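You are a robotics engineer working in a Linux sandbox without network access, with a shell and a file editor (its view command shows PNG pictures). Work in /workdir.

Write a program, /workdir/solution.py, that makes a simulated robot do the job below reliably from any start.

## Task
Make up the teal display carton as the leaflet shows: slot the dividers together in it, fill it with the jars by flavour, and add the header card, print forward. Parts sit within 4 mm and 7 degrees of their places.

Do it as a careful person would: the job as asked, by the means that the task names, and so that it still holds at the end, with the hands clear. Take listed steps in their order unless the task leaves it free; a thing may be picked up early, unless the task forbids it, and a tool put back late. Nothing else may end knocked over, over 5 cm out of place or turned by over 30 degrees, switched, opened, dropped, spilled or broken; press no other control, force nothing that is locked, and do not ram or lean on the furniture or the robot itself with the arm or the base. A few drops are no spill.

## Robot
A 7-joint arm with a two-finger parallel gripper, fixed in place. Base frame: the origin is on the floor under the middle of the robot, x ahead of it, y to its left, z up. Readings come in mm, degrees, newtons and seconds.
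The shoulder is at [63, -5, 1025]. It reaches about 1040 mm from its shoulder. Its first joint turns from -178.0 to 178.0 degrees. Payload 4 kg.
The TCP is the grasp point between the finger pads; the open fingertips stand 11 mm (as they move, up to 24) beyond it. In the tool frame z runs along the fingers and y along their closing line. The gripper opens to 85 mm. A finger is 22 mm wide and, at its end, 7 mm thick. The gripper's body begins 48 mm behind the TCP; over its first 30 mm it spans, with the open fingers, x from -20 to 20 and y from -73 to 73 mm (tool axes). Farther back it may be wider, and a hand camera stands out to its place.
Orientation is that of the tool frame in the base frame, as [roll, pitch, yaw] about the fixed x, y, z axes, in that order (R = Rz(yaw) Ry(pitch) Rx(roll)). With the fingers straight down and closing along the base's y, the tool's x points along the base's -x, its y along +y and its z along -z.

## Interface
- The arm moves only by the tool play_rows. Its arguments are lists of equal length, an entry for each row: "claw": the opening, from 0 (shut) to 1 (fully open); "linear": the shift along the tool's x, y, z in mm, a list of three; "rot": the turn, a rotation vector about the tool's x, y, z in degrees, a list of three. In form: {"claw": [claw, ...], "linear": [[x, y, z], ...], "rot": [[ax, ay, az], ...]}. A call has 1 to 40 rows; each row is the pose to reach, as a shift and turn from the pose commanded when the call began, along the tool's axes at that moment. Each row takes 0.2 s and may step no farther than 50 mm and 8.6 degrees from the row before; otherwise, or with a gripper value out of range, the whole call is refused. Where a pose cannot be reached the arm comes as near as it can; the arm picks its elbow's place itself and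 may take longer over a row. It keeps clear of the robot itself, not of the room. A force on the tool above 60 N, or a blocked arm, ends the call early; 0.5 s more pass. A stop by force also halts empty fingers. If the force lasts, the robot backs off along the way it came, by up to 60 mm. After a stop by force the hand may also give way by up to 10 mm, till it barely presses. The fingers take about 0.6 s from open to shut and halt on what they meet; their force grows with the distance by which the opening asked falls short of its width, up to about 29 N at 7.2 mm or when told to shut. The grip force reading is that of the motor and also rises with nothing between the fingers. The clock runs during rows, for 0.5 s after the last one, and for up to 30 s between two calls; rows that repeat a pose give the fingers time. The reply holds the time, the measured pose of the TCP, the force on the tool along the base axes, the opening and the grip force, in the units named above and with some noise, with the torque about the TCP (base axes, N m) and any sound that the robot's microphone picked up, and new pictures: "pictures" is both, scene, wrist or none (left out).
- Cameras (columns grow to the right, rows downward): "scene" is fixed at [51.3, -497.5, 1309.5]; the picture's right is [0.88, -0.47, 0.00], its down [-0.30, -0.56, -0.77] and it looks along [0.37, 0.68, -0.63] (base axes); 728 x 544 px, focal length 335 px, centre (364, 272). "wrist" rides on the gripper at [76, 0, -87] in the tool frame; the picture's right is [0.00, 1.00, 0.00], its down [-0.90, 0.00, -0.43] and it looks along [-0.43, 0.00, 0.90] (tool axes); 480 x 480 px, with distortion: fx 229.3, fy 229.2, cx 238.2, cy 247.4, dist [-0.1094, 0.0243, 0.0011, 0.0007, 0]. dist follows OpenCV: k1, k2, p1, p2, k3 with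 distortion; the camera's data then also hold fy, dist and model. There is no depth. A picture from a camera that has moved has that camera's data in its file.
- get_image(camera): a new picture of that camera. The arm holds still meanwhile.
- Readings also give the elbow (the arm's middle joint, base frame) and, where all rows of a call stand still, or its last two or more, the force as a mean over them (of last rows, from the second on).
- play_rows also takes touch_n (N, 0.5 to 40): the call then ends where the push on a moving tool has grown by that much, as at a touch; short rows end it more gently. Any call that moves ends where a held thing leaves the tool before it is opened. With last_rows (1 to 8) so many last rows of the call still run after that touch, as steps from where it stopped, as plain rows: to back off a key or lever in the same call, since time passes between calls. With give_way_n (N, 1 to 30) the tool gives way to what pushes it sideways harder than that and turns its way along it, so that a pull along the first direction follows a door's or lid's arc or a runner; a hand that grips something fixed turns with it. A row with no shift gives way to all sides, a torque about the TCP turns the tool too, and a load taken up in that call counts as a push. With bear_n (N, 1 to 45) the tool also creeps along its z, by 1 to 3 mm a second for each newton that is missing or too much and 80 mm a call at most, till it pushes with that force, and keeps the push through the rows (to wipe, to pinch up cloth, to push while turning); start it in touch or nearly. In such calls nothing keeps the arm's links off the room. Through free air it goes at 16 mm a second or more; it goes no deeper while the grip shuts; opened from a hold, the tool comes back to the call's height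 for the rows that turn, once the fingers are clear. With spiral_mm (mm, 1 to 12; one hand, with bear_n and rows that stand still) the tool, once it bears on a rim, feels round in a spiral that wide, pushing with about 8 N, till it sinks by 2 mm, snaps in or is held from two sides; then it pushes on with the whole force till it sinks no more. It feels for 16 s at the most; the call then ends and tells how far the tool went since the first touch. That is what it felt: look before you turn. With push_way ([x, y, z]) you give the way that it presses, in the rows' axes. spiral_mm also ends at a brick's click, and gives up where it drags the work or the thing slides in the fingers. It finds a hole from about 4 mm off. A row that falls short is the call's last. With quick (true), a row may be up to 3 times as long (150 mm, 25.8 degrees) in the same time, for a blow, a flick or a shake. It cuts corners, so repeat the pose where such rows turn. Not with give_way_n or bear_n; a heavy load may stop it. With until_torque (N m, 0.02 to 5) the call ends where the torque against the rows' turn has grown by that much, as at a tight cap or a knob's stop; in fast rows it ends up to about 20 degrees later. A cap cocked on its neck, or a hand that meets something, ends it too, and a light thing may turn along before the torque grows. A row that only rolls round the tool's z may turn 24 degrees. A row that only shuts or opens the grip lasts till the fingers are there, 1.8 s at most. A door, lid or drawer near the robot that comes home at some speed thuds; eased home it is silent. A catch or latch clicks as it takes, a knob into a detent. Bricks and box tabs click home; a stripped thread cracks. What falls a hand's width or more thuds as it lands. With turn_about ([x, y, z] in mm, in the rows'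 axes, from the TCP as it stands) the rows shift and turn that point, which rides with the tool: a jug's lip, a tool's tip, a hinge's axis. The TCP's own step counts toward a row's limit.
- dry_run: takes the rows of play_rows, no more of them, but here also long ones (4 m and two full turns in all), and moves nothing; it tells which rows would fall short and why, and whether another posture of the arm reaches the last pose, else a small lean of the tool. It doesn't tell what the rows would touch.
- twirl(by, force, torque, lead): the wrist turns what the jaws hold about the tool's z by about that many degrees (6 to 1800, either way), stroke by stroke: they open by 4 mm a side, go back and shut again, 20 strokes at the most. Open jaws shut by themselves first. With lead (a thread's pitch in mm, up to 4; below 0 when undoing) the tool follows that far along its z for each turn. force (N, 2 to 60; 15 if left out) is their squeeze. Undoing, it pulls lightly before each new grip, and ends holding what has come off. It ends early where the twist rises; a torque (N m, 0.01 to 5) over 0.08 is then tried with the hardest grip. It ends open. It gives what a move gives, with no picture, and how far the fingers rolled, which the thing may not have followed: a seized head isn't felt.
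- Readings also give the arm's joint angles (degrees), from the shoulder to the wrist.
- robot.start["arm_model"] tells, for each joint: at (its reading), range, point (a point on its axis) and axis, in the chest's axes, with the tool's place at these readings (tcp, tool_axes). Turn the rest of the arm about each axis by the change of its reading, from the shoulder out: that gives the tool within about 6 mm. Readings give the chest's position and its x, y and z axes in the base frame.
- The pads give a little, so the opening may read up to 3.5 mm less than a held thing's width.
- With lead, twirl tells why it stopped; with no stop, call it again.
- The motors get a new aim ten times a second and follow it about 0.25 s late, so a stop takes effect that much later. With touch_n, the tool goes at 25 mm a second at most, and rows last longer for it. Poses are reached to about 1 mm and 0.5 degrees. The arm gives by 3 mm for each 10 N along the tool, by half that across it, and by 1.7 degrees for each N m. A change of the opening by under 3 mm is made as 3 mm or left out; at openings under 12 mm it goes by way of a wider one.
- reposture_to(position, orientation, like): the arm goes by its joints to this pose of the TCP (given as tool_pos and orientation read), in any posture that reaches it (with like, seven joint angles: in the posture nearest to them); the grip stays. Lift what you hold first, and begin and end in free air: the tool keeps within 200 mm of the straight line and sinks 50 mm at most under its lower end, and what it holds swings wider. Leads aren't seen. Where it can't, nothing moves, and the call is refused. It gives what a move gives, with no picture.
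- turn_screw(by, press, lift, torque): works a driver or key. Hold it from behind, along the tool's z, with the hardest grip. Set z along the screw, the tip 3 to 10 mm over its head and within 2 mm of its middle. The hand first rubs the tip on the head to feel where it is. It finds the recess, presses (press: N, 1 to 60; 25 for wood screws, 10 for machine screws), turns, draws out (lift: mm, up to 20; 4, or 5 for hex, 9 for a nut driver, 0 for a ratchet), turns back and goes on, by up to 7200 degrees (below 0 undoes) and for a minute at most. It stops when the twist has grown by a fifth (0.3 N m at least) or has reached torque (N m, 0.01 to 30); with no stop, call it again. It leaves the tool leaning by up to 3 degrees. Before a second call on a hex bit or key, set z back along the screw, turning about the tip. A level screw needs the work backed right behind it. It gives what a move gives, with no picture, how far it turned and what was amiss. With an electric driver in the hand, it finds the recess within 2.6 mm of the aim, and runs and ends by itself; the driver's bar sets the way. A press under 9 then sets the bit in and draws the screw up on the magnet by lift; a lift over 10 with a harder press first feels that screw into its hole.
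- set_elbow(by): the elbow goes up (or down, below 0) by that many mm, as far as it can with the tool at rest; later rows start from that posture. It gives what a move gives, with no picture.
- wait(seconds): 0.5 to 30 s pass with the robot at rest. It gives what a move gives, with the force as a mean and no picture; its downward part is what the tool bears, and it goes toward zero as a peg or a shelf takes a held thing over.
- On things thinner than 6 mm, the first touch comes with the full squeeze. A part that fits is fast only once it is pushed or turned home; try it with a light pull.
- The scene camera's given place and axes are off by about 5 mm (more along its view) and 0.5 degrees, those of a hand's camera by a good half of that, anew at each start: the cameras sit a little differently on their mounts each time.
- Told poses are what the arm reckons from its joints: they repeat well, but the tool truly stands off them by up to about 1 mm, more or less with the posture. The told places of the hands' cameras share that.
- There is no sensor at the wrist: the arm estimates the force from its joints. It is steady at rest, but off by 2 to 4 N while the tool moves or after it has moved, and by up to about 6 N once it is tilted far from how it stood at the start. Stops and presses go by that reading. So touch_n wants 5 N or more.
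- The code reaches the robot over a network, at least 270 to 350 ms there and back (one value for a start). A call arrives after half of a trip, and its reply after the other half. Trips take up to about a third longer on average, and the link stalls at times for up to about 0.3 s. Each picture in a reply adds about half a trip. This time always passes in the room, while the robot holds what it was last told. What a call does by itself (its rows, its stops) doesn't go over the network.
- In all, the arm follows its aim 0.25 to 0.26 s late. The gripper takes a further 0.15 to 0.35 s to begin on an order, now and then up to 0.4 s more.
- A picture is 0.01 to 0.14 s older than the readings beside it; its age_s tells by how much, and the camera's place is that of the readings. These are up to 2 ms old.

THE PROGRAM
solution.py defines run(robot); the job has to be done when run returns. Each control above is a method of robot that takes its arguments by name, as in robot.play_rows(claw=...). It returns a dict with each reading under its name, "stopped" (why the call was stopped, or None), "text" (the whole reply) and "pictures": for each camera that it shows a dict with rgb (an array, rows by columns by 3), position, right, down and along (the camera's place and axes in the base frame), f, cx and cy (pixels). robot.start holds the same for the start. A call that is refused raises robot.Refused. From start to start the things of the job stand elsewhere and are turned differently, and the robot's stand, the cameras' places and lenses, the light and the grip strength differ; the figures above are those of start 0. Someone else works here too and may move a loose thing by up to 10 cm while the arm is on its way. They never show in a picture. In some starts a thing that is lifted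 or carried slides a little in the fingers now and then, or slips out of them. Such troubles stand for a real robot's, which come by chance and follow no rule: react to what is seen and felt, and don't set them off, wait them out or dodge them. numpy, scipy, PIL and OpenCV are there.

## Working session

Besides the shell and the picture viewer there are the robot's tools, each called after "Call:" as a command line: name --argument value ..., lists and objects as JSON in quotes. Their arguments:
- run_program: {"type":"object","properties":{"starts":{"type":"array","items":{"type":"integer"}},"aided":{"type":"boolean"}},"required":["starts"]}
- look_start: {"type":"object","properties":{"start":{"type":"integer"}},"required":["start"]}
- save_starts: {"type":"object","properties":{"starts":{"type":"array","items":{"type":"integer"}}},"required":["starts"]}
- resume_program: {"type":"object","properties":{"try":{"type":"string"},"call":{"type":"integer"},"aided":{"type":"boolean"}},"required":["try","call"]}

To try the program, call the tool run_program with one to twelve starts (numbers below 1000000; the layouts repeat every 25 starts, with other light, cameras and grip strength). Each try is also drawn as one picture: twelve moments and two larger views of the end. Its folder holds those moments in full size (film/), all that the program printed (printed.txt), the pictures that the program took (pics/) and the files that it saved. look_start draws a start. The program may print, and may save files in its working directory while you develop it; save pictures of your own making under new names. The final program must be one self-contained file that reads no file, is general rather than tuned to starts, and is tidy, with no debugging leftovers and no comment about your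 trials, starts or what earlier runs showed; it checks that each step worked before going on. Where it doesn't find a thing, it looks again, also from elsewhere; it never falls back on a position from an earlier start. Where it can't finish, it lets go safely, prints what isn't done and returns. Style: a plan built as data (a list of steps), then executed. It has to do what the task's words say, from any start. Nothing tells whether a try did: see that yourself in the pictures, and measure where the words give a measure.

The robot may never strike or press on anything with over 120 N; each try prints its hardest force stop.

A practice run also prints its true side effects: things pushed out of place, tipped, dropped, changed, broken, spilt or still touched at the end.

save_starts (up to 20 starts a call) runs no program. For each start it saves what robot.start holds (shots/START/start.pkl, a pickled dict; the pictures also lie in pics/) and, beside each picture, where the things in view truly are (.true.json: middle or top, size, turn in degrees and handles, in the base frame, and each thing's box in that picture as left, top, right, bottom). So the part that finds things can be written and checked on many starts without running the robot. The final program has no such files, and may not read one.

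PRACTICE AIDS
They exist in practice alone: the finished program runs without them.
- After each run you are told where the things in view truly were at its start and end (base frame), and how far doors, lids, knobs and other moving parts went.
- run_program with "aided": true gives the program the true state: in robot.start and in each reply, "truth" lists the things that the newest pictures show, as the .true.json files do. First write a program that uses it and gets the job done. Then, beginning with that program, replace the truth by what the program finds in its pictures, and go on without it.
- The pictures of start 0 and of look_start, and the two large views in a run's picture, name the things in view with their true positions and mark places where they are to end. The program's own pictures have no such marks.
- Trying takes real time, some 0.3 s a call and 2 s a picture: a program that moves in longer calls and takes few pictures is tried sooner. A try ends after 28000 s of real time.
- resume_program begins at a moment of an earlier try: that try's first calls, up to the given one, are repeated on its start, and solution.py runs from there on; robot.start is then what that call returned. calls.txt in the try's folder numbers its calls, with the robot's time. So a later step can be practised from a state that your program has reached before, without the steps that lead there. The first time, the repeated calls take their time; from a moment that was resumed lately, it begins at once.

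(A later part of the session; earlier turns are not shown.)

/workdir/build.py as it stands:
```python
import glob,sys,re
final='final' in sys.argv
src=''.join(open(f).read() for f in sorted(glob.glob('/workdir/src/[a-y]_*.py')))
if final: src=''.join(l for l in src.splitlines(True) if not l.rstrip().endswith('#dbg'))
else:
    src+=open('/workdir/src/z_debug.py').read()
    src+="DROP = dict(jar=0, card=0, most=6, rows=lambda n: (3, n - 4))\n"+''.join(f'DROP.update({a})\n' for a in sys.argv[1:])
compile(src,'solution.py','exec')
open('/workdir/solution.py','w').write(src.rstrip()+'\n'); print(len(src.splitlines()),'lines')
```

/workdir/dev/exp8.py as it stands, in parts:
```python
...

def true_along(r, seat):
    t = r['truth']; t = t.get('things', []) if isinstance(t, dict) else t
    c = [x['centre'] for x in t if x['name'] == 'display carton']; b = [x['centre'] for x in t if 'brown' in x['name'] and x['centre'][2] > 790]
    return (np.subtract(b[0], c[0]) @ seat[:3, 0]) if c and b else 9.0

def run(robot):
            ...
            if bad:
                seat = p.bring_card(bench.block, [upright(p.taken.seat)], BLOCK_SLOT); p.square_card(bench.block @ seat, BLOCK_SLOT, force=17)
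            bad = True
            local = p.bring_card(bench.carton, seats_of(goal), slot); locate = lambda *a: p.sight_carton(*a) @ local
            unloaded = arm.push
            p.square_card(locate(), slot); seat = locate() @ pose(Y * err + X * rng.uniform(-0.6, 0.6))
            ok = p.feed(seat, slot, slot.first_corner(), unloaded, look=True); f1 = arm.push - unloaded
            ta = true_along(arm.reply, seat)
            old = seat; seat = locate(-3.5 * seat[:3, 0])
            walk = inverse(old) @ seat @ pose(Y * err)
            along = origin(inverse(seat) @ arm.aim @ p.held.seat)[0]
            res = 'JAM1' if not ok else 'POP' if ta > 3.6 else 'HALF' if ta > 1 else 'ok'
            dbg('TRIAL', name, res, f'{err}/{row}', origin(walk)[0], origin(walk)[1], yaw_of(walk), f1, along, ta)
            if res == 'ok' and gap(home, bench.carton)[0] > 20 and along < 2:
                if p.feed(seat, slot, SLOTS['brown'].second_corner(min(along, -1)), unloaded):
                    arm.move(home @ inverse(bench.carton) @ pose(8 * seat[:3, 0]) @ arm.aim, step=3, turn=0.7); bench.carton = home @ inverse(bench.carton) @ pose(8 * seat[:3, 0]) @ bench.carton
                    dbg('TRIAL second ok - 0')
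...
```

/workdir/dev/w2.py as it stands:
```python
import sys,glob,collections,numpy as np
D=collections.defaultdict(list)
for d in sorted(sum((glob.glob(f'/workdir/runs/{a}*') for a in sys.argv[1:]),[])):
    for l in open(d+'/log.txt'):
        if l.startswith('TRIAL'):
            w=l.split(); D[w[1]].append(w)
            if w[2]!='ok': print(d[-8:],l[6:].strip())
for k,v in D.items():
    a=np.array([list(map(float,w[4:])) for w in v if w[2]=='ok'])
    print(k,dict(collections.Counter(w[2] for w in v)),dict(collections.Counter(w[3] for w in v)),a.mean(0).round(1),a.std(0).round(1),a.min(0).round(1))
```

```bash
cd /workdir && cat src/b_things.py && cat src/f_looking.py && cat src/z_debug.py
```

```text
# --------------------------------------------------------- things and plan

TABLE = 740.0                   # nominal height of the table top
CARTON = (186.0, 184.0, 54.0)
CARTON_FLOOR = 4.0
CELL = 57.0                     # pitch of the cells
GRID_Y = -4.0                   # middle of the cells in the carton
INSIDE = 84.0                   # half the width of the carton's inside
HEADER_Y = 86.0                 # the slot in the back wall
SLOT = 4.0                      # width of grooves and slots
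BLOCK = (100.0, 200.0, 22.0)    # the slotted block that holds the cards
BLOCK_PITCH, BLOCK_FLOOR = 41.0, 6.0
JAR = (50.0, 50.0, 84.0)
LID_RADIUS = 24.0
CARDS = {"brown": (178.0, 3.0, 50.0), "white": (166.0, 3.0, 50.0), "header": (160.0, 3.0, 150.0)}
KIT = ("brown", "brown", "white", "white", "header")    # in the block, front to back
LID_HUES = {"orange": 38.0, "lemon": 57.0, "guava": 123.0}


def block_slot(index):
    return pose((0, (index - 2) * BLOCK_PITCH, BLOCK_FLOOR))


def leaning(seat, lean):
    """A card's frame in the block, leant about the middle of its slot."""
    middle = Z * (BLOCK[2] - BLOCK_FLOOR) / 2
    return seat @ pose(middle, lean=lean) @ pose(-middle)


def upright(seat):
    return leaning(seat, -angles(seat)[2])


@dataclass(eq=False)
class Part:
    """A card or a jar, with its frame in whatever holds it: the block, the carton, the hand or the table."""
    kind: str
    seat: np.ndarray

    @property
    def size(self):
        return CARDS.get(self.kind, JAR)

    @property
    def name(self):
        return f"{self.kind} {'card' if self.kind in CARDS else 'jar'}"

    @property
    def middle(self):
        return apply(self.seat, Z * self.size[2] / 2)

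    def solid(self, holder=np.eye(4)):
        return Solid(holder @ self.seat, self.size, 0.0 if self.kind in CARDS else JAR[0] / 2)


@dataclass
class Step:
    """A line of the plan: what it says, the Packer's method that does it and the part as it ends in the carton."""
    text: str
    action: str
    part: Part = None


def packed(kind, x, y, yaw=0.0):
    return Part(kind, pose((x, y, CARTON_FLOOR), yaw))


ROWS = {"back": GRID_Y + CELL, "middle": GRID_Y, "front": GRID_Y - CELL}
COLUMNS = {"orange": -CELL, "lemon": 0.0, "guava": CELL}
SPARE_SLOTS = [block_slot(0), block_slot(1)]
HEADER = packed("header", 0, HEADER_Y)

PLAN = [
    Step("find the carton", "measure_carton"),
    Step("find the cards and the jars", "survey"),
    Step("slot in the back brown divider", "add_card", packed("brown", 0, GRID_Y + CELL / 2)),
    Step("slot in the front brown divider", "add_card", packed("brown", 0, GRID_Y - CELL / 2)),
    Step("bring the header within reach", "draw_block"),
    Step("slot in the left white divider", "add_card", packed("white", -CELL / 2, GRID_Y, 90)),
    Step("set the header aside to make room for the hand", "set_header_aside"),
    Step("slot in the right white divider", "add_card", packed("white", CELL / 2, GRID_Y, 90)),
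    *(Step(f"put the {flavour} jar in the {row} row", "add_jar", packed(flavour, x, y))
      for row, y in ROWS.items() for flavour, x in COLUMNS.items()),
    Step("check the jars", "check_display"),
    Step("bring the header's slot within reach", "draw_carton"),
    Step("add the header card, print forward", "add_card", HEADER),
    Step("put the carton back", "return_carton"),
    Step("check the display", "check_display"),
]


@dataclass
class Bench:
    """Where the things were last seen."""
    carton: np.ndarray = None
    block: np.ndarray = None
    stock: list = field(default_factory=lambda: [Part(kind, block_slot(k)) for k, kind in enumerate(KIT)])
    jars: list = field(default_factory=list)        # standing on the table
    strays: list = field(default_factory=list)      # jars that have come to rest in any other way
    spots: list = field(default_factory=list)       # where the jars stood at first
    contents: list = field(default_factory=list)

    @property
    def table(self):
        return TABLE if self.carton is None else origin(self.carton)[2]

    def card(self, kind):
        """The foremost card of a kind in the block."""
        return min((card for card in self.stock if card.kind == kind), key=lambda card: origin(card.seat)[1])

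    def empty_slots(self):
        return [slot for slot in map(block_slot, range(len(KIT)))
                if all(gap(slot, card.seat)[0] > BLOCK_PITCH / 2 for card in self.stock)]

    def missing(self):
        """The flavours of the jars that are not accounted for."""
        kinds = [part.kind for part in self.contents + self.jars + self.strays]
        return [flavour for flavour in COLUMNS for _ in range(len(ROWS) - kinds.count(flavour))]

    def on_carton(self, jar):
        return Solid(self.carton, (*CARTON[:2], 300)).distance(jar.middle) < JAR[0] / 3

    def parts(self, without=None):
        groups = ((self.carton, self.contents), (self.block, self.stock), (np.eye(4), self.jars + self.strays))
        return [part.solid(holder) for holder, parts in groups if holder is not None
                for part in parts if part is not without]

    def walls(self):
        wide, deep, tall = CARTON
        side, back, front = wide / 2 - INSIDE, deep / 2 - GRID_Y - INSIDE, deep / 2 + GRID_Y - INSIDE
        return [Solid(self.carton @ pose((x, y, 0)), (*size, tall)) for x, y, size in (
            ((side - wide) / 2, 0, (side, deep)), ((wide - side) / 2, 0, (side, deep)),
            (0, (deep - back) / 2, (wide, back)), (0, (front - deep) / 2, (wide, front)))]

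    def solids(self, without=None):
        return (self.parts(without) + ([] if self.carton is None else self.walls())
                + ([] if self.block is None else [Solid(self.block, BLOCK)]))

    def free_spots(self, without=None):
        """The spots, those with the most room around them first."""
        return sorted(self.spots, key=lambda spot: -room_at(origin(spot) + Z * 20, self.solids(without)))


# ------------------------------------------------------------------ looking

# Wide views, as: turn from the carton's azimuth, distance short of the carton, tilt of the hand.
LOOKOUTS = ((0, 170, 35), (30, 170, 35), (-3, 290, 4), (-22, 170, 35), (-30, 300, 6),
            (25, 260, 8), (42, 110, 35), (18, 60, 40), (-14, 60, 35))
# Close views of the carton, as: turn of the hand from its azimuth, slant of the line of sight.
CARTON_VIEWS = ((70, 18), (70, -12), (0, -8), (-70, -12), (-70, 18))


class Scout:
    """Takes the hand about the bench and keeps track of the things on it."""

    def __init__(self, robot):
        self.robot, self.arm, self.bench = robot, Arm(robot), Bench()
        self.held = None            # the part in the fingers, with its frame in the hand's
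        self.cast = 0.0             # how far the light shifts the hues of the lids
        self.drift = np.zeros(3)    # how far the work has shifted the carton

    def route(self, goal):
        arm = self.arm
        points = [hand_points(max(arm.opening, arm.claw))]
        if self.held:
            points += [outline(self.held), outline(self.held) - SAG * arm.aim[2, :3]]
        return plan_route(arm, goal, np.vstack(points), self.bench, 30 if self.held else 42)

    def withdraw(self):
        """Takes the empty hand high up and the arm back to its ready posture."""
        arm = self.arm
        arm.play(self.route(arm.within_reach(raised(arm.aim, max(self.bench.table + 330 - origin(arm.aim)[2], 0)))))
        arm.face(arm.azimuth(origin(arm.aim)))

    def travel(self, goal, look=False):
        arm = self.arm
        if not self.held and arm.contorted():
            self.withdraw()
        elif not self.held:
            arm.raise_elbow()
        arrived = arm.play(self.route(goal), look)
        self.check_hold()
        if not arrived:
            raise Setback("the hand did not get where it should")
        return arm.view

    def check_hold(self):
        arm = self.arm
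        if self.held and (arm.opening < max(self.held.size[1] - 10, 1.0) or "left the tool" in str(arm.reply["stopped"])):
            name, self.held = self.held.name, None
            raise Setback(f"the {name} has slipped out of the fingers")

    def in_the_way(self, without=None):
        """The solids that may hide something from the hand's camera."""
        tall = [solid for solid in self.bench.parts(without) if solid.size[2] > CARTON[2]]
        return tall + ([self.held.solid(self.arm.hand)] if self.held else [])

    def lookout(self, near, turn, short, tilt):
        arm = self.arm
        azimuth, distance = arm.azimuth(near) + turn, np.linalg.norm((near - arm.shoulder)[:2])
        place = arm.shoulder * (1, 1, 0) + heading(azimuth) * max(distance - short, 320) + Z * (self.bench.table + 350)
        return self.travel(arm.within_reach(pose(place, azimuth, tilt)), look=True)

    def inspect(self, target, yaws, slants, distance):
        """A close view of a target from the easiest of the given directions; earlier ones are preferred."""
        arm, solids, points = self.arm, self.bench.solids(), hand_points(self.arm.claw)
        hands = [arm.within_reach(arm.viewpoint(target, yaw, slant, distance + more))
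                 for more in (0, 40, 90) for slant in slants for yaw in yaws]
        costs = [arm.strain(hand) + crowding(clearance(apply(hand, points), solids), 8) + 4 * k / len(hands)
                 for k, hand in enumerate(hands)]
        return self.travel(hands[int(np.argmin(costs))], look=True)

    def spot_carton(self):
        """Roughly where the carton is, from the fixed camera or else from a look round."""
        near = spot_carton(View(self.robot.get_image(camera="scene")["pictures"]["scene"]))
        for azimuth in (0, -50, -100, 50, 100, 150):
            if near is None:
                self.arm.face(azimuth)
                near = spot_carton(self.lookout(self.arm.shoulder + heading(azimuth) * 600, 0, 170, 35))
        if near is None:
            raise Setback("the carton is not in sight")
        return near

    def note_carton(self, view, near):
        """Finds the carton in a view, turned as nearly as it can be as before.  Tells whether it did."""
        bench = self.bench
        found = search_carton(view, near * (1, 1, 0), bench.table)
        if found is not None and bench.carton is not None:
            found = found @ pose(yaw=90 * round((yaw_of(bench.carton) - yaw_of(found)) / 90))
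        fit = max((fit_carton(view, guess, [part.solid(guess) for part in bench.contents if part.size[2] > CARTON[2]],
                              rise=5.0 if bench.carton is None else 0.01)
                   for guess in (bench.carton, found) if guess is not None), default=Fit(0))
        dbg('note_carton', fit.frame, fit.share)  #dbg
        if fit.share > 0.5:
            bench.carton = fit.frame
        return fit.share > 0.5

    def relocate_carton(self, near):
        """Finds the carton in a wide view, which it returns."""
        for lookout in LOOKOUTS:
            if self.note_carton(self.lookout(near, *lookout), near):
                return self.arm.view
        raise Setback("the carton is not in sight")

    def measure_carton(self):
        """Finds the empty carton and its front, and how the hand's camera sits on its mount."""
        arm, bench = self.arm, self.bench
        near = self.spot_carton() if bench.carton is None else origin(bench.carton)
        arm.face(arm.azimuth(near))
        arm.claw = 0.0
        views = [self.relocate_carton(near)]
        rim = apply(bench.carton, Z * CARTON[2])
        for turn, slant in CARTON_VIEWS:
            hand = arm.viewpoint(rim, arm.azimuth(rim) + turn, slant, 255)
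            views.append(self.travel(arm.within_reach(hand), look=True))
        carton, lead = face_carton(views[1:], calibrate(views, bench.carton)[1])
        correction, carton, agreed = calibrate(views, carton)
        dbg('calibrated', origin(correction), turn_of(correction), carton, lead, agreed)  #dbg
        if lead < 0.2 or agreed[1:].min() < 0.5:
            raise Setback("the views of the carton disagree")
        arm.correction, bench.carton = correction, carton

    def note_block(self, views):
        """Finds the block where it was, or else anywhere near the carton.  Tells whether it did."""
        bench, fits = self.bench, [Fit(0)]
        yaws = np.arange(0, 360, 3) if bench.block is None else yaw_of(bench.block) + np.arange(-60, 61, 3)
        for guess in (bench.block, search_block(views, origin(bench.carton), bench.table, bench.stock, yaws)):
            if guess is not None:
                nearest_first = sorted(views, key=lambda view: np.linalg.norm(view.eye - origin(guess)))
                block, _, agreed = fit_block(nearest_first, guess, bench.stock, [])
                fits.append(Fit(agreed.mean(), block))
        dbg('note_block', max(fits).frame, *[fit.share for fit in fits])  #dbg
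        if max(fits).share > 0.4:
            bench.block = max(fits).frame
        return max(fits).share > 0.4

    def note_jars(self, views):
        """Notes the upright jars that the views show and that are still to be packed."""
        bench = self.bench
        filled = [part.solid(bench.carton) for part in bench.contents if part.kind in COLUMNS]
        lids = [(place, hue) for score, place, hue, saturation
                in search_lids(views, origin(bench.carton), 600, bench.table + JAR[2])
                if score > 0.43 and saturation > 0.12 and flavour_of(hue)]
        self.cast = colour_cast([hue for _, hue in lids]) if lids else self.cast
        lids = [(place, flavour_of(hue - self.cast)) for place, hue in lids if clearance(place[None], filled) > 0]
        dbg('note_jars', self.cast, *[f'{str(f)[0]} {p[:2].round()}' for p, f in lids])  #dbg
        bench.jars, bench.strays = [], []
        for place, flavour in lids:
            if flavour in bench.missing():
                jar = Part(flavour, pose(place - Z * JAR[2]))
                (bench.strays if bench.on_carton(jar) else bench.jars).append(jar)

    def note_strays(self, views):
        """Searches the views for the missing jars in any attitude."""
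        bench = self.bench
        for flavour in bench.missing():
            fit = JarSearch(views, LID_HUES[flavour] + self.cast).best(origin(bench.carton), 520, bench.table, bench.solids())
            dbg('note_strays', flavour, fit.share, fit.frame @ pose(Z * 42))  #dbg
            if fit.share > (0.4 if len(views) < len(LOOKOUTS) else 0.3):
                bench.strays.append(Part(flavour, fit.frame))

    def survey(self):
        """Looks over the bench, from one place after another, until all the things are found."""
        bench = self.bench
        self.arm.claw = 0.0
        views, block_seen = [self.relocate_carton(origin(bench.carton))], not bench.stock
        for lookout in LOOKOUTS[1:]:
            views.append(self.lookout(origin(bench.carton), *lookout))
            if len(views) >= 3:
                block_seen = block_seen or self.note_block(views)
                self.note_jars(views)
                if len(views) >= 5:
                    self.note_strays(views)
                if block_seen and not bench.missing():
                    bench.spots = bench.spots or [jar.seat for jar in bench.jars]
                    return
        raise Setback("some jars are not in sight" if block_seen else "the cards are not in sight")

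    def sight_stray(self, jar):
        """Brings a stray jar's frame up to date from two close views."""
        arm, bench = self.arm, self.bench
        arm.claw = 0.0
        views = [self.inspect(jar.middle, arm.azimuth(jar.middle) + side * np.array([70, 45, 20]), (20, 8), 240) for side in (1, -1)]
        fit = JarSearch(views, LID_HUES[jar.kind] + self.cast).best(jar.middle, 40, bench.table, bench.solids(jar))
        dbg('sight_stray', fit.share, fit.frame @ pose(Z * 42))  #dbg
        if fit.share < 0.42:
            raise Setback(f"the fallen {jar.name} is not where it was")
        jar.seat = fit.frame

    def sight_carton(self, pushed=0 * X):
        """The carton's frame, brought up to date from the latest picture.  It is expected where it was pushed."""
        bench, expected = self.bench, pose(pushed) @ self.bench.carton
        view, solids = self.arm.view, self.in_the_way()
        fits = [fit_carton(view, expected @ pose(shift), solids) for shift in (0 * X, 7 * X, -7 * X, 7 * Y, -7 * Y)]
        fit = max(fits + [fit_carton(view, expected, solids, (2.5, 2))], key=lambda fit: fit.share - gap(fit.frame, expected)[0] / 100)
        dbg('sight_carton', fit.frame, 'moved', inverse(expected) @ fit.frame, fit.share)  #dbg
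        if fit.share < (0.35 if gap(fit.frame, expected)[0] < 2.5 else 0.5):
            raise Setback("the carton is not where it was")
        self.drift += origin(fit.frame) - origin(bench.carton)
        bench.carton = fit.frame
        return fit.frame

    def sight_block(self, views, card):
        """Brings the block and its cards up to date from close views of one of them."""
        bench = self.bench
        block, seats, agreed = fit_block(views, bench.block, bench.stock, replace(bench, block=None).solids())
        dbg('sight_block', block, 'moved', inverse(bench.block) @ block, agreed, np.array([s[0, 3] for s in seats]), np.array([angles(s)[2] for s in seats]))  #dbg
        if agreed.mean() < 0.45 or agreed[bench.stock.index(card)] < 0.3:
            raise Setback(f"the {card.name} is not where it was")
        bench.block = block
        for part, seat, share in zip(bench.stock, seats, agreed):
            if share > 0.45:
                part.seat = seat

    def lid_shift(self, view, jar, holder):
        """How far a close view shows a standing jar's lid from where it should be; None if it is not there."""
        top = apply(holder @ jar.seat, Z * JAR[2])
        lids = [place for _, place, hue, saturation in search_lids([view], top, 60, top[2])
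                if np.linalg.norm(place - top) < 10 and (saturation < 0.4 or abs(hue - self.cast - LID_HUES[jar.kind]) < 14)]
        seen, agreed = fit_lid(view, lids[0]) if lids else (top, 0.0)
        dbg('lid_shift', jar.kind, seen - top, agreed)  #dbg
        return (seen - top) * (1, 1, 0) if agreed > 0.5 else None

    def shown_packed(self, part):
        """Whether the latest picture shows a part in its place in the carton."""
        view, carton = self.arm.view, self.bench.carton
        if part.kind in COLUMNS:
            shift = self.lid_shift(view, part, carton)
            return shift is not None and np.linalg.norm(shift) < 5
        if part.kind == "header":
            return print_shown(view, carton @ part.seat)
        return fit_card(view, part.solid(carton), self.in_the_way()).share > 0.4

    def not_packed(self, parts):
        """Those of the parts that no view from above, of up to three, shows in their places in the carton."""
        arm, bench = self.arm, self.bench
        arm.claw = 0.0
        middle = apply(bench.carton, Z * CARTON[2])
        for turns, slants in (((0, 45, -45), (0, -8)), ((80, 55), (-4, 6)), ((-80, -55), (6, -4))):
            if parts and self.note_carton(self.inspect(middle, arm.azimuth(middle) + np.array(turns), slants, 280), middle):
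                parts = [part for part in parts if not self.shown_packed(part)]
        return parts

    def check_display(self):
        """Checks the jars and the header; the dividers, checked as they went in, are hidden between the jars."""
        amiss = self.not_packed([part for part in self.bench.contents if part.size[2] > CARTON[2]])
        if amiss:
            raise Setback("not seen in its place: " + ", ".join(part.name for part in amiss))



import pickle, time, traceback, builtins
np.set_printoptions(suppress=True, precision=2, linewidth=250)
_LOG = [None]
def _fmt(x):
    if isinstance(x, np.ndarray) and x.shape == (4, 4):
        return '<' + ' '.join(f'{v:.1f}' for v in origin(x)) + '|' + ' '.join(f'{v:.1f}' for v in angles(x)) + '>'
    if isinstance(x, np.ndarray) and x.ndim == 1:
        return '[' + ' '.join(f'{v:.2f}'.rstrip('0').rstrip('.') for v in x) + ']'
    if isinstance(x, (float, np.floating)):
        return f'{x:.2f}'
    return str(x)
def dbg(*a):
    if _LOG[0]: builtins.print(*map(_fmt, a), file=_LOG[0])
def print(*a, **k):
    dbg('PRINT', *a); builtins.print(*a, **k)
class Recorder:
    def __init__(s, robot):
        s._r = robot; s.start = robot.start; s.Refused = robot.Refused; s.n = 0; s.seen = {}; s.last = robot.start; s.drops = 0; s.rng = np.random.default_rng(int(time.time() * 1000) + int(robot.start['tool_pos'][0] * 1000) % 9973)
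        s.replay = type(robot).__name__ == 'Replay'
        if not s.replay:
            _LOG[0] = open('log.txt', 'w', buffering=1)
            s.f = open('replies.pkl', 'wb'); s.save('start', {}, robot.start)
        s.truth(robot.start)
    def save(s, name, kw, r):
        if s.replay: return
        r = dict(r)
        r['pictures'] = {c: dict(p, rgb=cv2.imencode('.png', np.asarray(p['rgb']))[1]) for c, p in (r.get('pictures') or {}).items()}
        pickle.dump((name, kw, r), s.f); s.f.flush()
    def truth(s, r):
        t = r.get('truth') or []
        if isinstance(t, dict): t = t.get('things', [])
        for x in t:
            key = (x['name'], tuple(x.get('centre', ())), x.get('yaw'), x.get('tilt'))
            if key not in s.seen and any(w in x['name'] for w in ('jar', 'strip', 'header', 'carton')):
                s.seen[key] = 1; dbg('      TRUE', *key)
    def inject(s, kw):
        n = len(kw['claw']); op = s.last['opening']
        p = DROP['jar'] if 45 < op < 53 else DROP['card'] if 1 < op < 5 else 0
        if kw['claw'][0] == 0 and 'touch_n' not in kw and n > 10 and s.drops < DROP['most'] and s.rng.random() < p:
            k = int(s.rng.integers(*DROP['rows'](n))); m = min(n, k + 7); s.drops += 1
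            dbg('INJECT', k, n)
            r = dict(s._r.play_rows(claw=[0] * k + [(op + 14) / 85] * (m - k), linear=kw['linear'][:m], rot=kw['rot'][:m], pictures='wrist'))
            r['stopped'] = 'the held thing left the tool'
            return r
        return s._r.play_rows(**kw)
    def __getattr__(s, name):
        f = getattr(s._r, name)
        def call(**kw):
            r = s.inject(kw) if name == 'play_rows' and not s.replay else f(**kw)
            s.last = r if 'opening' in r else s.last; s.n += 1; s.save(name, kw, r)
            if 'tool_pos' in r:
                dbg(f'  #{s.n}', name[:5], len(kw.get('claw', ())), 'T' * ('touch_n' in kw) + 'P' * bool(r.get('pictures')), f"t{r['time']:.0f}", np.array(r['tool_pos']), 'F', np.array(r['wrist_force']), 'op', r['opening'],
                    'q', np.round(r['joint angles']), (r['stopped'] or '')[:70], r.get('sound') or '')
            else:
                dbg(f'  #{s.n}', name, 'P')
            s.truth(r)
            return r
        return call
```

```bash
cd /workdir && python3 - <<'E'
s=open('dev/exp8.py').read()
a=s.index("VARS = "); b=s.index("def true_along")
s=s[:a]+"VARS = {'now': dict(), 'sw5': dict(swings=5), 'sway13': dict(sway=1.3), 'sw5push8': dict(swings=5, sway=1.5, push=8)}\n\n"+s[b:]
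s=s.replace("locate(-3.5 * seat[:3, 0])","locate(-(slot.push - 1.5) * seat[:3, 0])")
open('dev/exp9.py','w').write(s)
E
python3 build.py && cat dev/exp9.py >> solution.py; ls runs | tail -12
```

```text
1878 lines
028_start313
028_start315
028_start317
028_start318
028_start320
028_start322
029_start308
029_start318
030_start121
030_start124
030_start308
030_start318
```

Call:
run_program --starts '[308,318,317,121]' --aided true

```text
start 308: the program ran to its end; ended at 1682 s after 333 calls; force stops 0; side effects: dm long0 is still touched; picture: runs/031_start308/film.png
truly, at the start (base frame, mm): display carton middle [446.0, 536.0, 767.0], turned -33.0 degrees; brown divider strip middle [204.0, 643.0, 771.0], turned -56.0 degrees; white divider strip middle [272.0, 688.0, 771.0], turned -56.0 degrees; brown divider strip middle [238.0, 665.0, 771.0], turned -56.0 degrees; white divider strip middle [306.0, 711.0, 771.0], turned -56.0 degrees; header card middle [339.0, 732.0, 821.0], turned -56.0 degrees; orange trial jar middle [69.0, 676.0, 782.0], turned -24.0 degrees; orange trial jar middle [290.0, 380.0, 782.0], turned 30.0 degrees; orange trial jar middle [565.0, 356.0, 782.0], turned 45.0 degrees; lemon trial jar middle [222.0, 432.0, 782.0], turned 43.0 degrees; lemon trial jar middle [483.0, 311.0, 782.0], turned 13.0 degrees; lemon trial jar middle [621.0, 444.0, 782.0], turned -5.0 degrees; guava trial jar middle [162.0, 562.0, 782.0], turned 25.0 degrees; guava trial jar middle [385.0, 291.0, 782.0], turned 51.0 degrees; guava trial jar middle [440.0, 210.0, 782.0], turned 157.0 degrees; thread guard middle [-96.0, 803.0, 744.0], turned -135.0 degrees
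truly, at the end (base frame, mm): display carton middle [441.0, 540.0, 767.0], turned -33.0 degrees; brown divider strip middle [424.0, 512.0, 841.0], turned 147.0 degrees; white divider strip middle [272.0, 688.0, 771.0], turned -56.0 degrees; brown divider strip middle [238.0, 666.0, 771.0], turned -56.0 degrees; white divider strip middle [307.0, 711.0, 771.0], turned -56.0 degrees; header card middle [338.0, 732.0, 821.0], turned -56.0 degrees; orange trial jar middle [69.0, 676.0, 782.0], turned -24.0 degrees; orange trial jar middle [290.0, 380.0, 782.0], turned 30.0 degrees; lemon trial jar middle [222.0, 432.0, 782.0], turned 43.0 degrees; lemon trial jar middle [483.0, 311.0, 782.0], turned 13.0 degrees; guava trial jar middle [162.0, 562.0, 782.0], turned 25.0 degrees; guava trial jar middle [385.0, 291.0, 782.0], turned 51.0 degrees; guava trial jar middle [440.0, 210.0, 782.0], turned 157.0 degrees; slotted block middle [275.0, 690.0, 751.0], turned -56.0 degrees; drink mix display leaflet middle [618.0, 718.0, 873.0], turned -49.0 degrees

start 318: the program ran to its end; ended at 1534 s after 314 calls; force stops 0; side effects: dm long0 is still touched; picture: runs/031_start318/film.png
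truly, at the start (base frame, mm): display carton middle [634.0, -240.0, 767.0], turned -147.0 degrees; brown divider strip middle [743.0, 46.0, 771.0], turned -149.0 degrees; white divider strip middle [786.0, -24.0, 771.0], turned -149.0 degrees; brown divider strip middle [765.0, 11.0, 771.0], turned -149.0 degrees; white divider strip middle [807.0, -59.0, 771.0], turned -149.0 degrees; header card middle [828.0, -92.0, 821.0], turned -149.0 degrees; orange trial jar middle [721.0, 159.0, 782.0], turned -55.0 degrees; orange trial jar middle [512.0, -63.0, 782.0], turned -56.0 degrees; orange trial jar middle [461.0, -291.0, 782.0], turned 153.0 degrees; lemon trial jar middle [565.0, -1.0, 782.0], turned -62.0 degrees; lemon trial jar middle [357.0, -261.0, 782.0], turned -43.0 degrees; lemon trial jar middle [492.0, -380.0, 782.0], turned -39.0 degrees; guava trial jar middle [639.0, 46.0, 782.0], turned 28.0 degrees; guava trial jar middle [448.0, -119.0, 782.0], turned 9.0 degrees; guava trial jar middle [414.0, -219.0, 782.0], turned -49.0 degrees; slotted block middle [787.0, -26.0, 751.0], turned -149.0 degrees
truly, at the end (base frame, mm): display carton middle [642.0, -233.0, 767.0], turned -149.0 degrees; brown divider strip middle [628.0, -206.0, 841.0], turned -148.0 degrees; white divider strip middle [786.0, -24.0, 771.0], turned -149.0 degrees; brown divider strip middle [765.0, 11.0, 771.0], turned -149.0 degrees; white divider strip middle [808.0, -59.0, 771.0], turned -149.0 degrees; header card middle [828.0, -92.0, 821.0], turned -149.0 degrees; orange trial jar middle [721.0, 159.0, 782.0], turned -55.0 degrees; orange trial jar middle [512.0, -63.0, 782.0], turned -56.0 degrees; orange trial jar middle [461.0, -291.0, 782.0], turned 153.0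 degrees; lemon trial jar middle [565.0, -1.0, 782.0], turned -62.0 degrees; lemon trial jar middle [357.0, -261.0, 782.0], turned -43.0 degrees; lemon trial jar middle [492.0, -380.0, 782.0], turned -39.0 degrees; guava trial jar middle [639.0, 46.0, 782.0], turned 28.0 degrees; guava trial jar middle [448.0, -119.0, 782.0], turned 9.0 degrees; guava trial jar middle [414.0, -219.0, 782.0], turned -49.0 degrees; slotted block middle [788.0, -27.0, 751.0], turned -149.0 degrees

start 317: the program ran to its end; ended at 410 s after 89 calls; force stops 0; side effects: none; picture: runs/031_start317/film.png
truly, at the start (base frame, mm): display carton middle [596.0, -23.0, 767.0], turned -124.0 degrees; brown divider strip middle [712.0, 197.0, 771.0], turned -144.0 degrees; white divider strip middle [760.0, 130.0, 771.0], turned -144.0 degrees; brown divider strip middle [736.0, 164.0, 771.0], turned -144.0 degrees; white divider strip middle [784.0, 97.0, 771.0], turned -144.0 degrees; header card middle [807.0, 65.0, 821.0], turned -144.0 degrees; orange trial jar middle [701.0, 339.0, 782.0], turned 130.0 degrees; orange trial jar middle [488.0, 97.0, 782.0], turned -46.0 degrees; orange trial jar middle [467.0, -132.0, 782.0], turned -44.0 degrees; lemon trial jar middle [520.0, 175.0, 782.0], turned 163.0 degrees; lemon trial jar middle [417.0, -78.0, 782.0], turned -65.0 degrees; lemon trial jar middle [488.0, -227.0, 782.0], turned -78.0 degrees; guava trial jar middle [616.0, 205.0, 782.0], turned -54.0 degrees; guava trial jar middle [430.0, 43.0, 782.0], turned -61.0 degrees; guava trial jar middle [314.0, -52.0, 782.0], turned 153.0 degrees
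truly, at the end (base frame, mm): display carton middle [605.0, -6.0, 767.0], turned -126.0 degrees; brown divider strip middle [629.0, -26.0, 794.0], turned -122.0 degrees; white divider strip middle [760.0, 130.0, 771.0], turned -144.0 degrees; brown divider strip middle [736.0, 164.0, 771.0], turned -144.0 degrees; white divider strip middle [784.0, 97.0, 771.0], turned -144.0 degrees; header card middle [806.0, 66.0, 821.0], turned -144.0 degrees; orange trial jar middle [701.0, 339.0, 782.0], turned 130.0 degrees; orange trial jar middle [488.0, 97.0, 782.0], turned -46.0 degrees; orange trial jar middle [467.0, -132.0, 782.0], turned -44.0 degrees; lemon trial jar middle [520.0, 175.0, 782.0], turned 163.0 degrees; lemon trial jar middle [417.0, -78.0, 782.0], turned -65.0 degrees; lemon trial jar middle [488.0, -227.0, 782.0], turned -78.0 degrees; guava trial jar middle [616.0, 205.0, 782.0], turned -54.0 degrees; guava trial jar middle [430.0, 43.0, 782.0], turned -61.0 degrees; guava trial jar middle [314.0, -52.0, 782.0], turned 153.0 degrees; slotted block middle [762.0, 128.0, 751.0], turned -144.0 degrees

start 121: the program ran to its end; ended at 1523 s after 314 calls; force stops 0; side effects: dm long0 is still touched; picture: runs/031_start121/film.png
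truly, at the start (base frame, mm): display carton middle [585.0, -176.0, 767.0], turned -138.0 degrees; brown divider strip middle [703.0, 105.0, 771.0], turned -149.0 degrees; white divider strip middle [744.0, 34.0, 771.0], turned -149.0 degrees; brown divider strip middle [724.0, 69.0, 771.0], turned -149.0 degrees; white divider strip middle [765.0, -1.0, 771.0], turned -149.0 degrees; header card middle [785.0, -35.0, 821.0], turned -149.0 degrees; orange trial jar middle [633.0, 175.0, 782.0], turned -57.0 degrees; orange trial jar middle [466.0, -27.0, 782.0], turned -159.0 degrees; orange trial jar middle [442.0, -281.0, 782.0], turned 102.0 degrees; lemon trial jar middle [543.0, 23.0, 782.0], turned -41.0 degrees; lemon trial jar middle [389.0, -187.0, 782.0], turned -68.0 degrees; lemon trial jar middle [503.0, -351.0, 782.0], turned 103.0 degrees; guava trial jar middle [509.0, 110.0, 782.0], turned 159.0 degrees; guava trial jar middle [423.0, -99.0, 782.0], turned -111.0 degrees; guava trial jar middle [280.0, -183.0, 782.0], turned 54.0 degrees
truly, at the end (base frame, mm): display carton middle [588.0, -173.0, 767.0], turned -139.0 degrees; brown divider strip middle [568.0, -148.0, 842.0], turned -139.0 degrees; white divider strip middle [744.0, 34.0, 771.0], turned -149.0 degrees; brown divider strip middle [724.0, 69.0, 771.0], turned -149.0 degrees; white divider strip middle [765.0, -1.0, 771.0], turned -149.0 degrees; header card middle [785.0, -35.0, 821.0], turned -149.0 degrees; orange trial jar middle [633.0, 175.0, 782.0], turned -57.0 degrees; orange trial jar middle [466.0, -27.0, 782.0], turned -159.0 degrees; orange trial jar middle [442.0, -281.0, 782.0], turned 102.0 degrees; lemon trial jar middle [543.0, 23.0, 782.0], turned -41.0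 degrees; lemon trial jar middle [389.0, -187.0, 782.0], turned -68.0 degrees; lemon trial jar middle [503.0, -351.0, 782.0], turned 103.0 degrees; guava trial jar middle [509.0, 110.0, 782.0], turned 159.0 degrees; guava trial jar middle [423.0, -99.0, 782.0], turned -111.0 degrees; guava trial jar middle [280.0, -183.0, 782.0], turned 54.0 degrees; drink mix display leaflet middle [814.0, -257.0, 873.0], turned -134.0 degrees
```

```bash
cd /workdir && python3 dev/w2.py 031; tail -25 runs/031_start317/log.txt | cut -c1-200
```

```text
start121 sw5push8 HALF -0.9/3 -13.12 -2.20 -1.98 0.30 4.93 2.12
start121 now HALF -0.45/2 -5.95 -0.44 0.76 -0.70 0.94 1.01
start308 sw5 HALF 0/3 -10.52 -0.02 2.16 -0.80 5.54 1.86
start308 sway13 HALF 0/3 -10.79 0.30 2.26 -3.20 5.73 2.58
start308 sw5 POP 0.9/2 -10.45 -1.02 -0.29 1.00 5.48 3.98
start308 second JAM2 - 0
start317 sw5 ERR the brown card has slipped out of the fingers
start318 sway13 HALF -0.9/2 -7.34 0.01 0.62 0.60 2.36 1.30
start318 sway13 HALF -0.9/3 -10.37 -1.52 -1.47 0.40 5.18 2.21
start318 now HALF 0.45/3 -9.91 -0.20 -1.71 1.00 4.91 2.76
now {'ok': 31, 'HALF': 2} {'0/2': 4, '0/3': 4, '0.9/2': 4, '0.9/3': 3, '-0.9/2': 3, '-0.9/3': 3, '0.45/2': 3, '0.45/3': 3, '-0.45/2': 3, '-0.45/3': 3} [-4.4 -0.  -0.  -0.6 -0.6 -1.8] [0.6 0.6 0.3 1.  0.6 0.6] [-5.7 -1.2 -0.8 -3.6 -1.5 -2.9]
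sw5 {'ok': 30, 'HALF': 1, 'POP': 1, 'ERR': 1} {'0/2': 4, '0/3': 4, '0.9/2': 3, '0.9/3': 3, '-0.9/2': 3, '-0.9/3': 3, '0.45/2': 3, '0.45/3': 3, '-0.45/2': 3, '-0.45/3': 3, 'the': 1} [-4.1 -0.2 -0.  -0.6 -0.9 -2. ] [0.6 0.7 0.3 1.1 0.6 0.5] [-5.3 -1.5 -0.8 -2.8 -1.6 -2.9]
sway13 {'ok': 29, 'HALF': 3} {'0/2': 4, '0/3': 4, '0.9/2': 3, '0.9/3': 3, '-0.9/2': 3, '-0.9/3': 3, '0.45/2': 3, '0.45/3': 3, '-0.45/2': 3, '-0.45/3': 3} [-4.3 -0.1 -0.1 -0.5 -0.7 -2.1] [1.1 0.6 0.4 1.  1.1 0.8] [-8.3 -1.5 -1.  -2.7 -1.7 -3. ]
sw5push8 {'ok': 31, 'HALF': 1} {'0/2': 4, '0/3': 4, '0.9/2': 3, '0.9/3': 3, '-0.9/2': 3, '-0.9/3': 3, '0.45/2': 3, '0.45/3': 3, '-0.45/2': 3, '-0.45/3': 3} [-7.1  0.1 -0.1 -0.4 -0.9 -2.2] [0.6 0.8 0.7 1.  0.6 0.5] [-8.4 -1.2 -1.1 -2.  -1.8 -3. ]
second {'ok': 21, 'JAM2': 1} {'-': 22} [0.] [0.] [0.]
sight_carton <603.1 -7.8 740.2|-125.4 -0.0 0.0> moved <0.3 -0.1 0.0|-0.0 -0.0 0.0> 0.97
  #86 play_ 24 T t394 [619.7 -19.2 847.1] F [-1.3 0.8 3.9] op 2.90 q [-3 45 -2 78 2 58 55] stopped in row 24: the force on the tool changed by as much as was ask 
      TRUE brown divider strip (619.0, -19.0, 819.0) -125.00 0
      miss [0.18 -0.15 9.9] [0.2 -0.1 0.07]
squared -0.10
  #87 play_ 4 P t395 [619.7 -19.2 856.5] F [-1.7 -0.1 0.9] op 2.90 q [-4 44 -2 77 2 59 55]  
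      TRUE brown divider strip (619.0, -19.0, 828.0) -125.00 0
      miss [0 -0 -0.7] [0 -0.1 0.1]
fit_card 0.03 -0.03 [34] [34]
fit_carton [-0.14 0.18 0 -0.05] [103] [110]
fit_carton [1.4 0.21 0 0] [80] [105]
fit_carton [-1.88 0.22 0 -0.06] [82] [116]
fit_carton [-0.13 1.36 -0 -0.08] [42] [114]
fit_carton [-0.15 -0.7 0 -0.06] [41] [111]
fit_carton [-0.14 0.18 0 -0.05] [103] [110]
sight_carton <603.3 -7.8 740.2|-125.5 -0.0 0.0> moved <-0.1 0.2 0.0|-0.0 -0.0 0.0> 0.94
  #88 play_ 40 T t404 [634.3 -28.3 845.3] F [-2.4 0.1 0.8] op 2.90 q [-2 48 -2 72 6 62 60]  
      TRUE display carton (604.0, -7.0, 767.0) -126.00 0
      TRUE brown divider strip (633.0, -30.0, 817.0) -118.00 4
      miss [0.27 -0.05 -0.17] [-0.1 0.28 0.05]
  #89 play_ 25 TP t409 [630.1 -18.6 845.9] F [-1.1 0 0.9] op 0.00 q [-1 47 -1 72 5 62 54] stopped in row 22: the held thing left the tool; the commanded pose is 
      TRUE display carton (605.0, -6.0, 767.0) -126.00 0
      TRUE brown divider strip (629.0, -26.0, 794.0) -122.00 18
      miss [-1.2 -2.73 -0.66] [-0.22 0.18 1.89]
TRIAL sw5 ERR the brown card has slipped out of the fingers
```

```bash
cd /workdir && grep -l "card has slipped" runs/*/printed.txt runs/*/log.txt 2>/dev/null | xargs -n1 dirname | sort -u; echo; for d in $(grep -l "card has slipped" runs/*/log.txt | xargs -n1 dirname); do echo "== $d $(grep -c INJECT $d/log.txt)"; grep -B6 -m1 "card has slipped" $d/log.txt | grep -v miss | cut -c1-170; grep -A60 -m1 "card has slipped" $d/log.txt | grep TRUE | grep -v jar | head -3; done; ls runs | cut -c1-3 | uniq -c | tr '\n' ' '
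```

```text
runs/013_start5
runs/016_start11
runs/018_start101
runs/019_start109
runs/020_start107
runs/023_start107
runs/024_start107
runs/026_start0
runs/026_start108
runs/030_start318
runs/031_start317

== runs/013_start5 0
      TRUE brown divider strip (438.0, 492.0, 771.0) -39.00 0
      TRUE white divider strip (490.0, 555.0, 771.0) -39.00 0
      TRUE header card (515.0, 586.0, 821.0) -39.00 1
  #18 play_ 36 P t65 [639.8 343.9 856.3] F [0 -0.9 -0.3] op 0.00 q [42 63 36 42 -32 82 -61]  
PRINT Could not slot in the back brown divider: the brown card has slipped out of the fingers
      TRUE brown divider strip (438.0, 491.0, 771.0) -39.00 0
      TRUE white divider strip (464.0, 523.0, 771.0) -39.00 0
      TRUE brown divider strip (437.0, 492.0, 803.0) -39.00 0
== runs/018_start101 0
grasp brown card 3.20
  #19 play_ 5  t65 [749 71.8 824.8] F [0.2 -0.1 -1.5] op 0.00 q [-2 60 -19 51 18 64 -0] stopped in row 5: the held thing left the tool; the commanded pose is  
      TRUE brown divider strip (748.0, 72.0, 771.0) -166.00 0
      TRUE white divider strip (769.0, -8.0, 771.0) -166.00 0
PRINT Could not slot in the back brown divider: the brown card has slipped out of the fingers
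      TRUE brown divider strip (748.0, 71.0, 804.0) -166.00 0
      TRUE white divider strip (779.0, -48.0, 771.0) -166.00 0
      TRUE header card (788.0, -85.0, 821.0) -166.00 3
== runs/019_start109 0
fit_carton [-3.26 -0.2 0 -0.17] [102] [106]
sight_carton <616.1 -149.8 739.7|-138.6 -0.0 0.0> moved <-3.3 -0.2 0.0|-0.2 -0.0 0.0> 0.96
  #26 play_ 40 T t97 [633.3 -167.9 838.7] F [-0.7 -1.2 -1.4] op 0.00 q [-34 58 -43 66 40 72 34] stopped in row 4: the held thing left the tool; the commanded pose is  
      TRUE display carton (617.0, -149.0, 767.0) -139.00 0
      TRUE brown divider strip (633.0, -167.0, 769.0) -139.00 0
PRINT Could not slot in the back brown divider: the brown card has slipped out of the fingers
      TRUE white divider strip (801.0, 8.0, 771.0) -119.00 0
      TRUE brown divider strip (729.0, 47.0, 803.0) -119.00 0
      TRUE brown divider strip (596.0, -126.0, 840.0) -139.00 0
== runs/020_start107 0
fit_carton [-0.47 -7.27 0 -0.12] [104] [120]
fit_carton [-0.48 6.74 0 -0.14] [103] [117]
sight_carton <733.0 -76.9 740.4|-179.9 -0.0 0.0> moved <-0.5 -0.3 0.0|-0.1 -0.0 0.0> 0.88
  #247 play_ 40 T t1224 [729.7 -44.2 858.9] F [1.7 0.5 -0.8] op 0.00 q [-4 56 -0 50 -0 70 4] stopped in row 33: the held thing left the tool; the commanded pose is 
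      TRUE brown divider strip (735.0, -44.0, 794.0) 179.00 18
TRIAL near ERR the brown card has slipped out of the fingers
== runs/023_start107 0
      TRUE brown divider strip (623.0, 152.0, 797.0) -90.00 1
fit_card -0.66 0.06 [38] [38]
  #127 play_ 23 P t575 [732 -92.5 916.6] F [-0.1 -0.1 0.7] op 0.00 q [-8 61 2 30 -2 90 7] stopped in row 18: the held thing left the tool; the commanded pose is 
      TRUE brown divider strip (711.0, -90.0, 775.0) -170.00 93
TRIAL small ERR the brown card has slipped out of the fingers
== runs/024_start107 0
  #196 play_ 3  t923 [730.1 -35.1 883.4] F [-0.4 1.3 -1.1] op 2.90 q [-4 59 -1 40 1 81 -1]  
      TRUE brown divider strip (728.0, -35.0, 839.0) 176.00 4
  #197 play_ 24 P t926 [622.4 46.8 925.2] F [1 0.6 -0.7] op 0.00 q [-1 41 -12 71 8 69 30] stopped in row 10: the held thing left the tool; the commanded pose is 
      TRUE brown divider strip (622.0, 45.0, 785.0) -169.00 103
TRIAL V65 ERR the brown card has slipped out of the fingers
== runs/026_start0 0
  #321 play_ 4 P t1782 [741.3 -33.3 807.4] F [-1.5 -0.7 -2.4] op 2.90 q [-6 65 -9 41 8 74 44]  
fit_card 0.28 0.12 [19] [32]
  #322 play_ 19 P t1786 [591.1 -162.8 882.5] F [-2.5 -0.3 0] op 0.00 q [-23 42 -11 76 8 62 55] stopped in row 16: the held thing left the tool; the commanded pose is 
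      TRUE brown divider strip (571.0, -151.0, 773.0) -137.00 90
TRIAL skew17 ERR the brown card has slipped out of the fingers
== runs/026_start108 0
      TRUE brown divider strip (436.0, 506.0, 799.0) 148.00 1
TRIAL noskew ok -0.7 -4.16 -0.06 0.56 2.00 -0.75 1.70
  #262 play_ 5  t1440 [435.1 505.8 861.4] F [-0.3 -1.3 -1] op 0.00 q [56 53 6 57 -5 70 -82] stopped in row 4: the held thing left the tool; the commanded pose is  
      TRUE brown divider strip (436.0, 506.0, 769.0) 148.00 0
TRIAL noskew ERR the brown card has slipped out of the fingers
== runs/030_start318 0
      TRUE header card (847.0, -77.0, 821.0) -149.00 4
TRIAL slow24 ERR the brown card sits askew in the fingers
  #189 play_ 18 P t952 [744.1 47.8 886.1] F [0.3 0.5 -1.6] op 0.00 q [1 63 -11 32 10 86 24] stopped in row 14: the held thing left the tool; the commanded pose is 
      TRUE brown divider strip (739.0, 73.0, 759.0) -138.00 114
TRIAL skew40 ERR the brown card has slipped out of the fingers
== runs/031_start317 0
      TRUE brown divider strip (633.0, -30.0, 817.0) -118.00 4
  #89 play_ 25 TP t409 [630.1 -18.6 845.9] F [-1.1 0 0.9] op 0.00 q [-1 47 -1 72 5 62 54] stopped in row 22: the held thing left the tool; the commanded pose is 
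      TRUE display carton (605.0, -6.0, 767.0) -126.00 0
      TRUE brown divider strip (629.0, -26.0, 794.0) -122.00 18
TRIAL sw5 ERR the brown card has slipped out of the fingers
      1 002       1 004       1 005       3 006       1 007       1 008       1 009       3 010       2 011       4 012       6 013      12 014       5 015       4 016      12 017       8 018      12 019       4 020       2 021       2 022       4 023       4 024       3 025       4 026      12 027      12 028       2 029       4 030       4 031 
```

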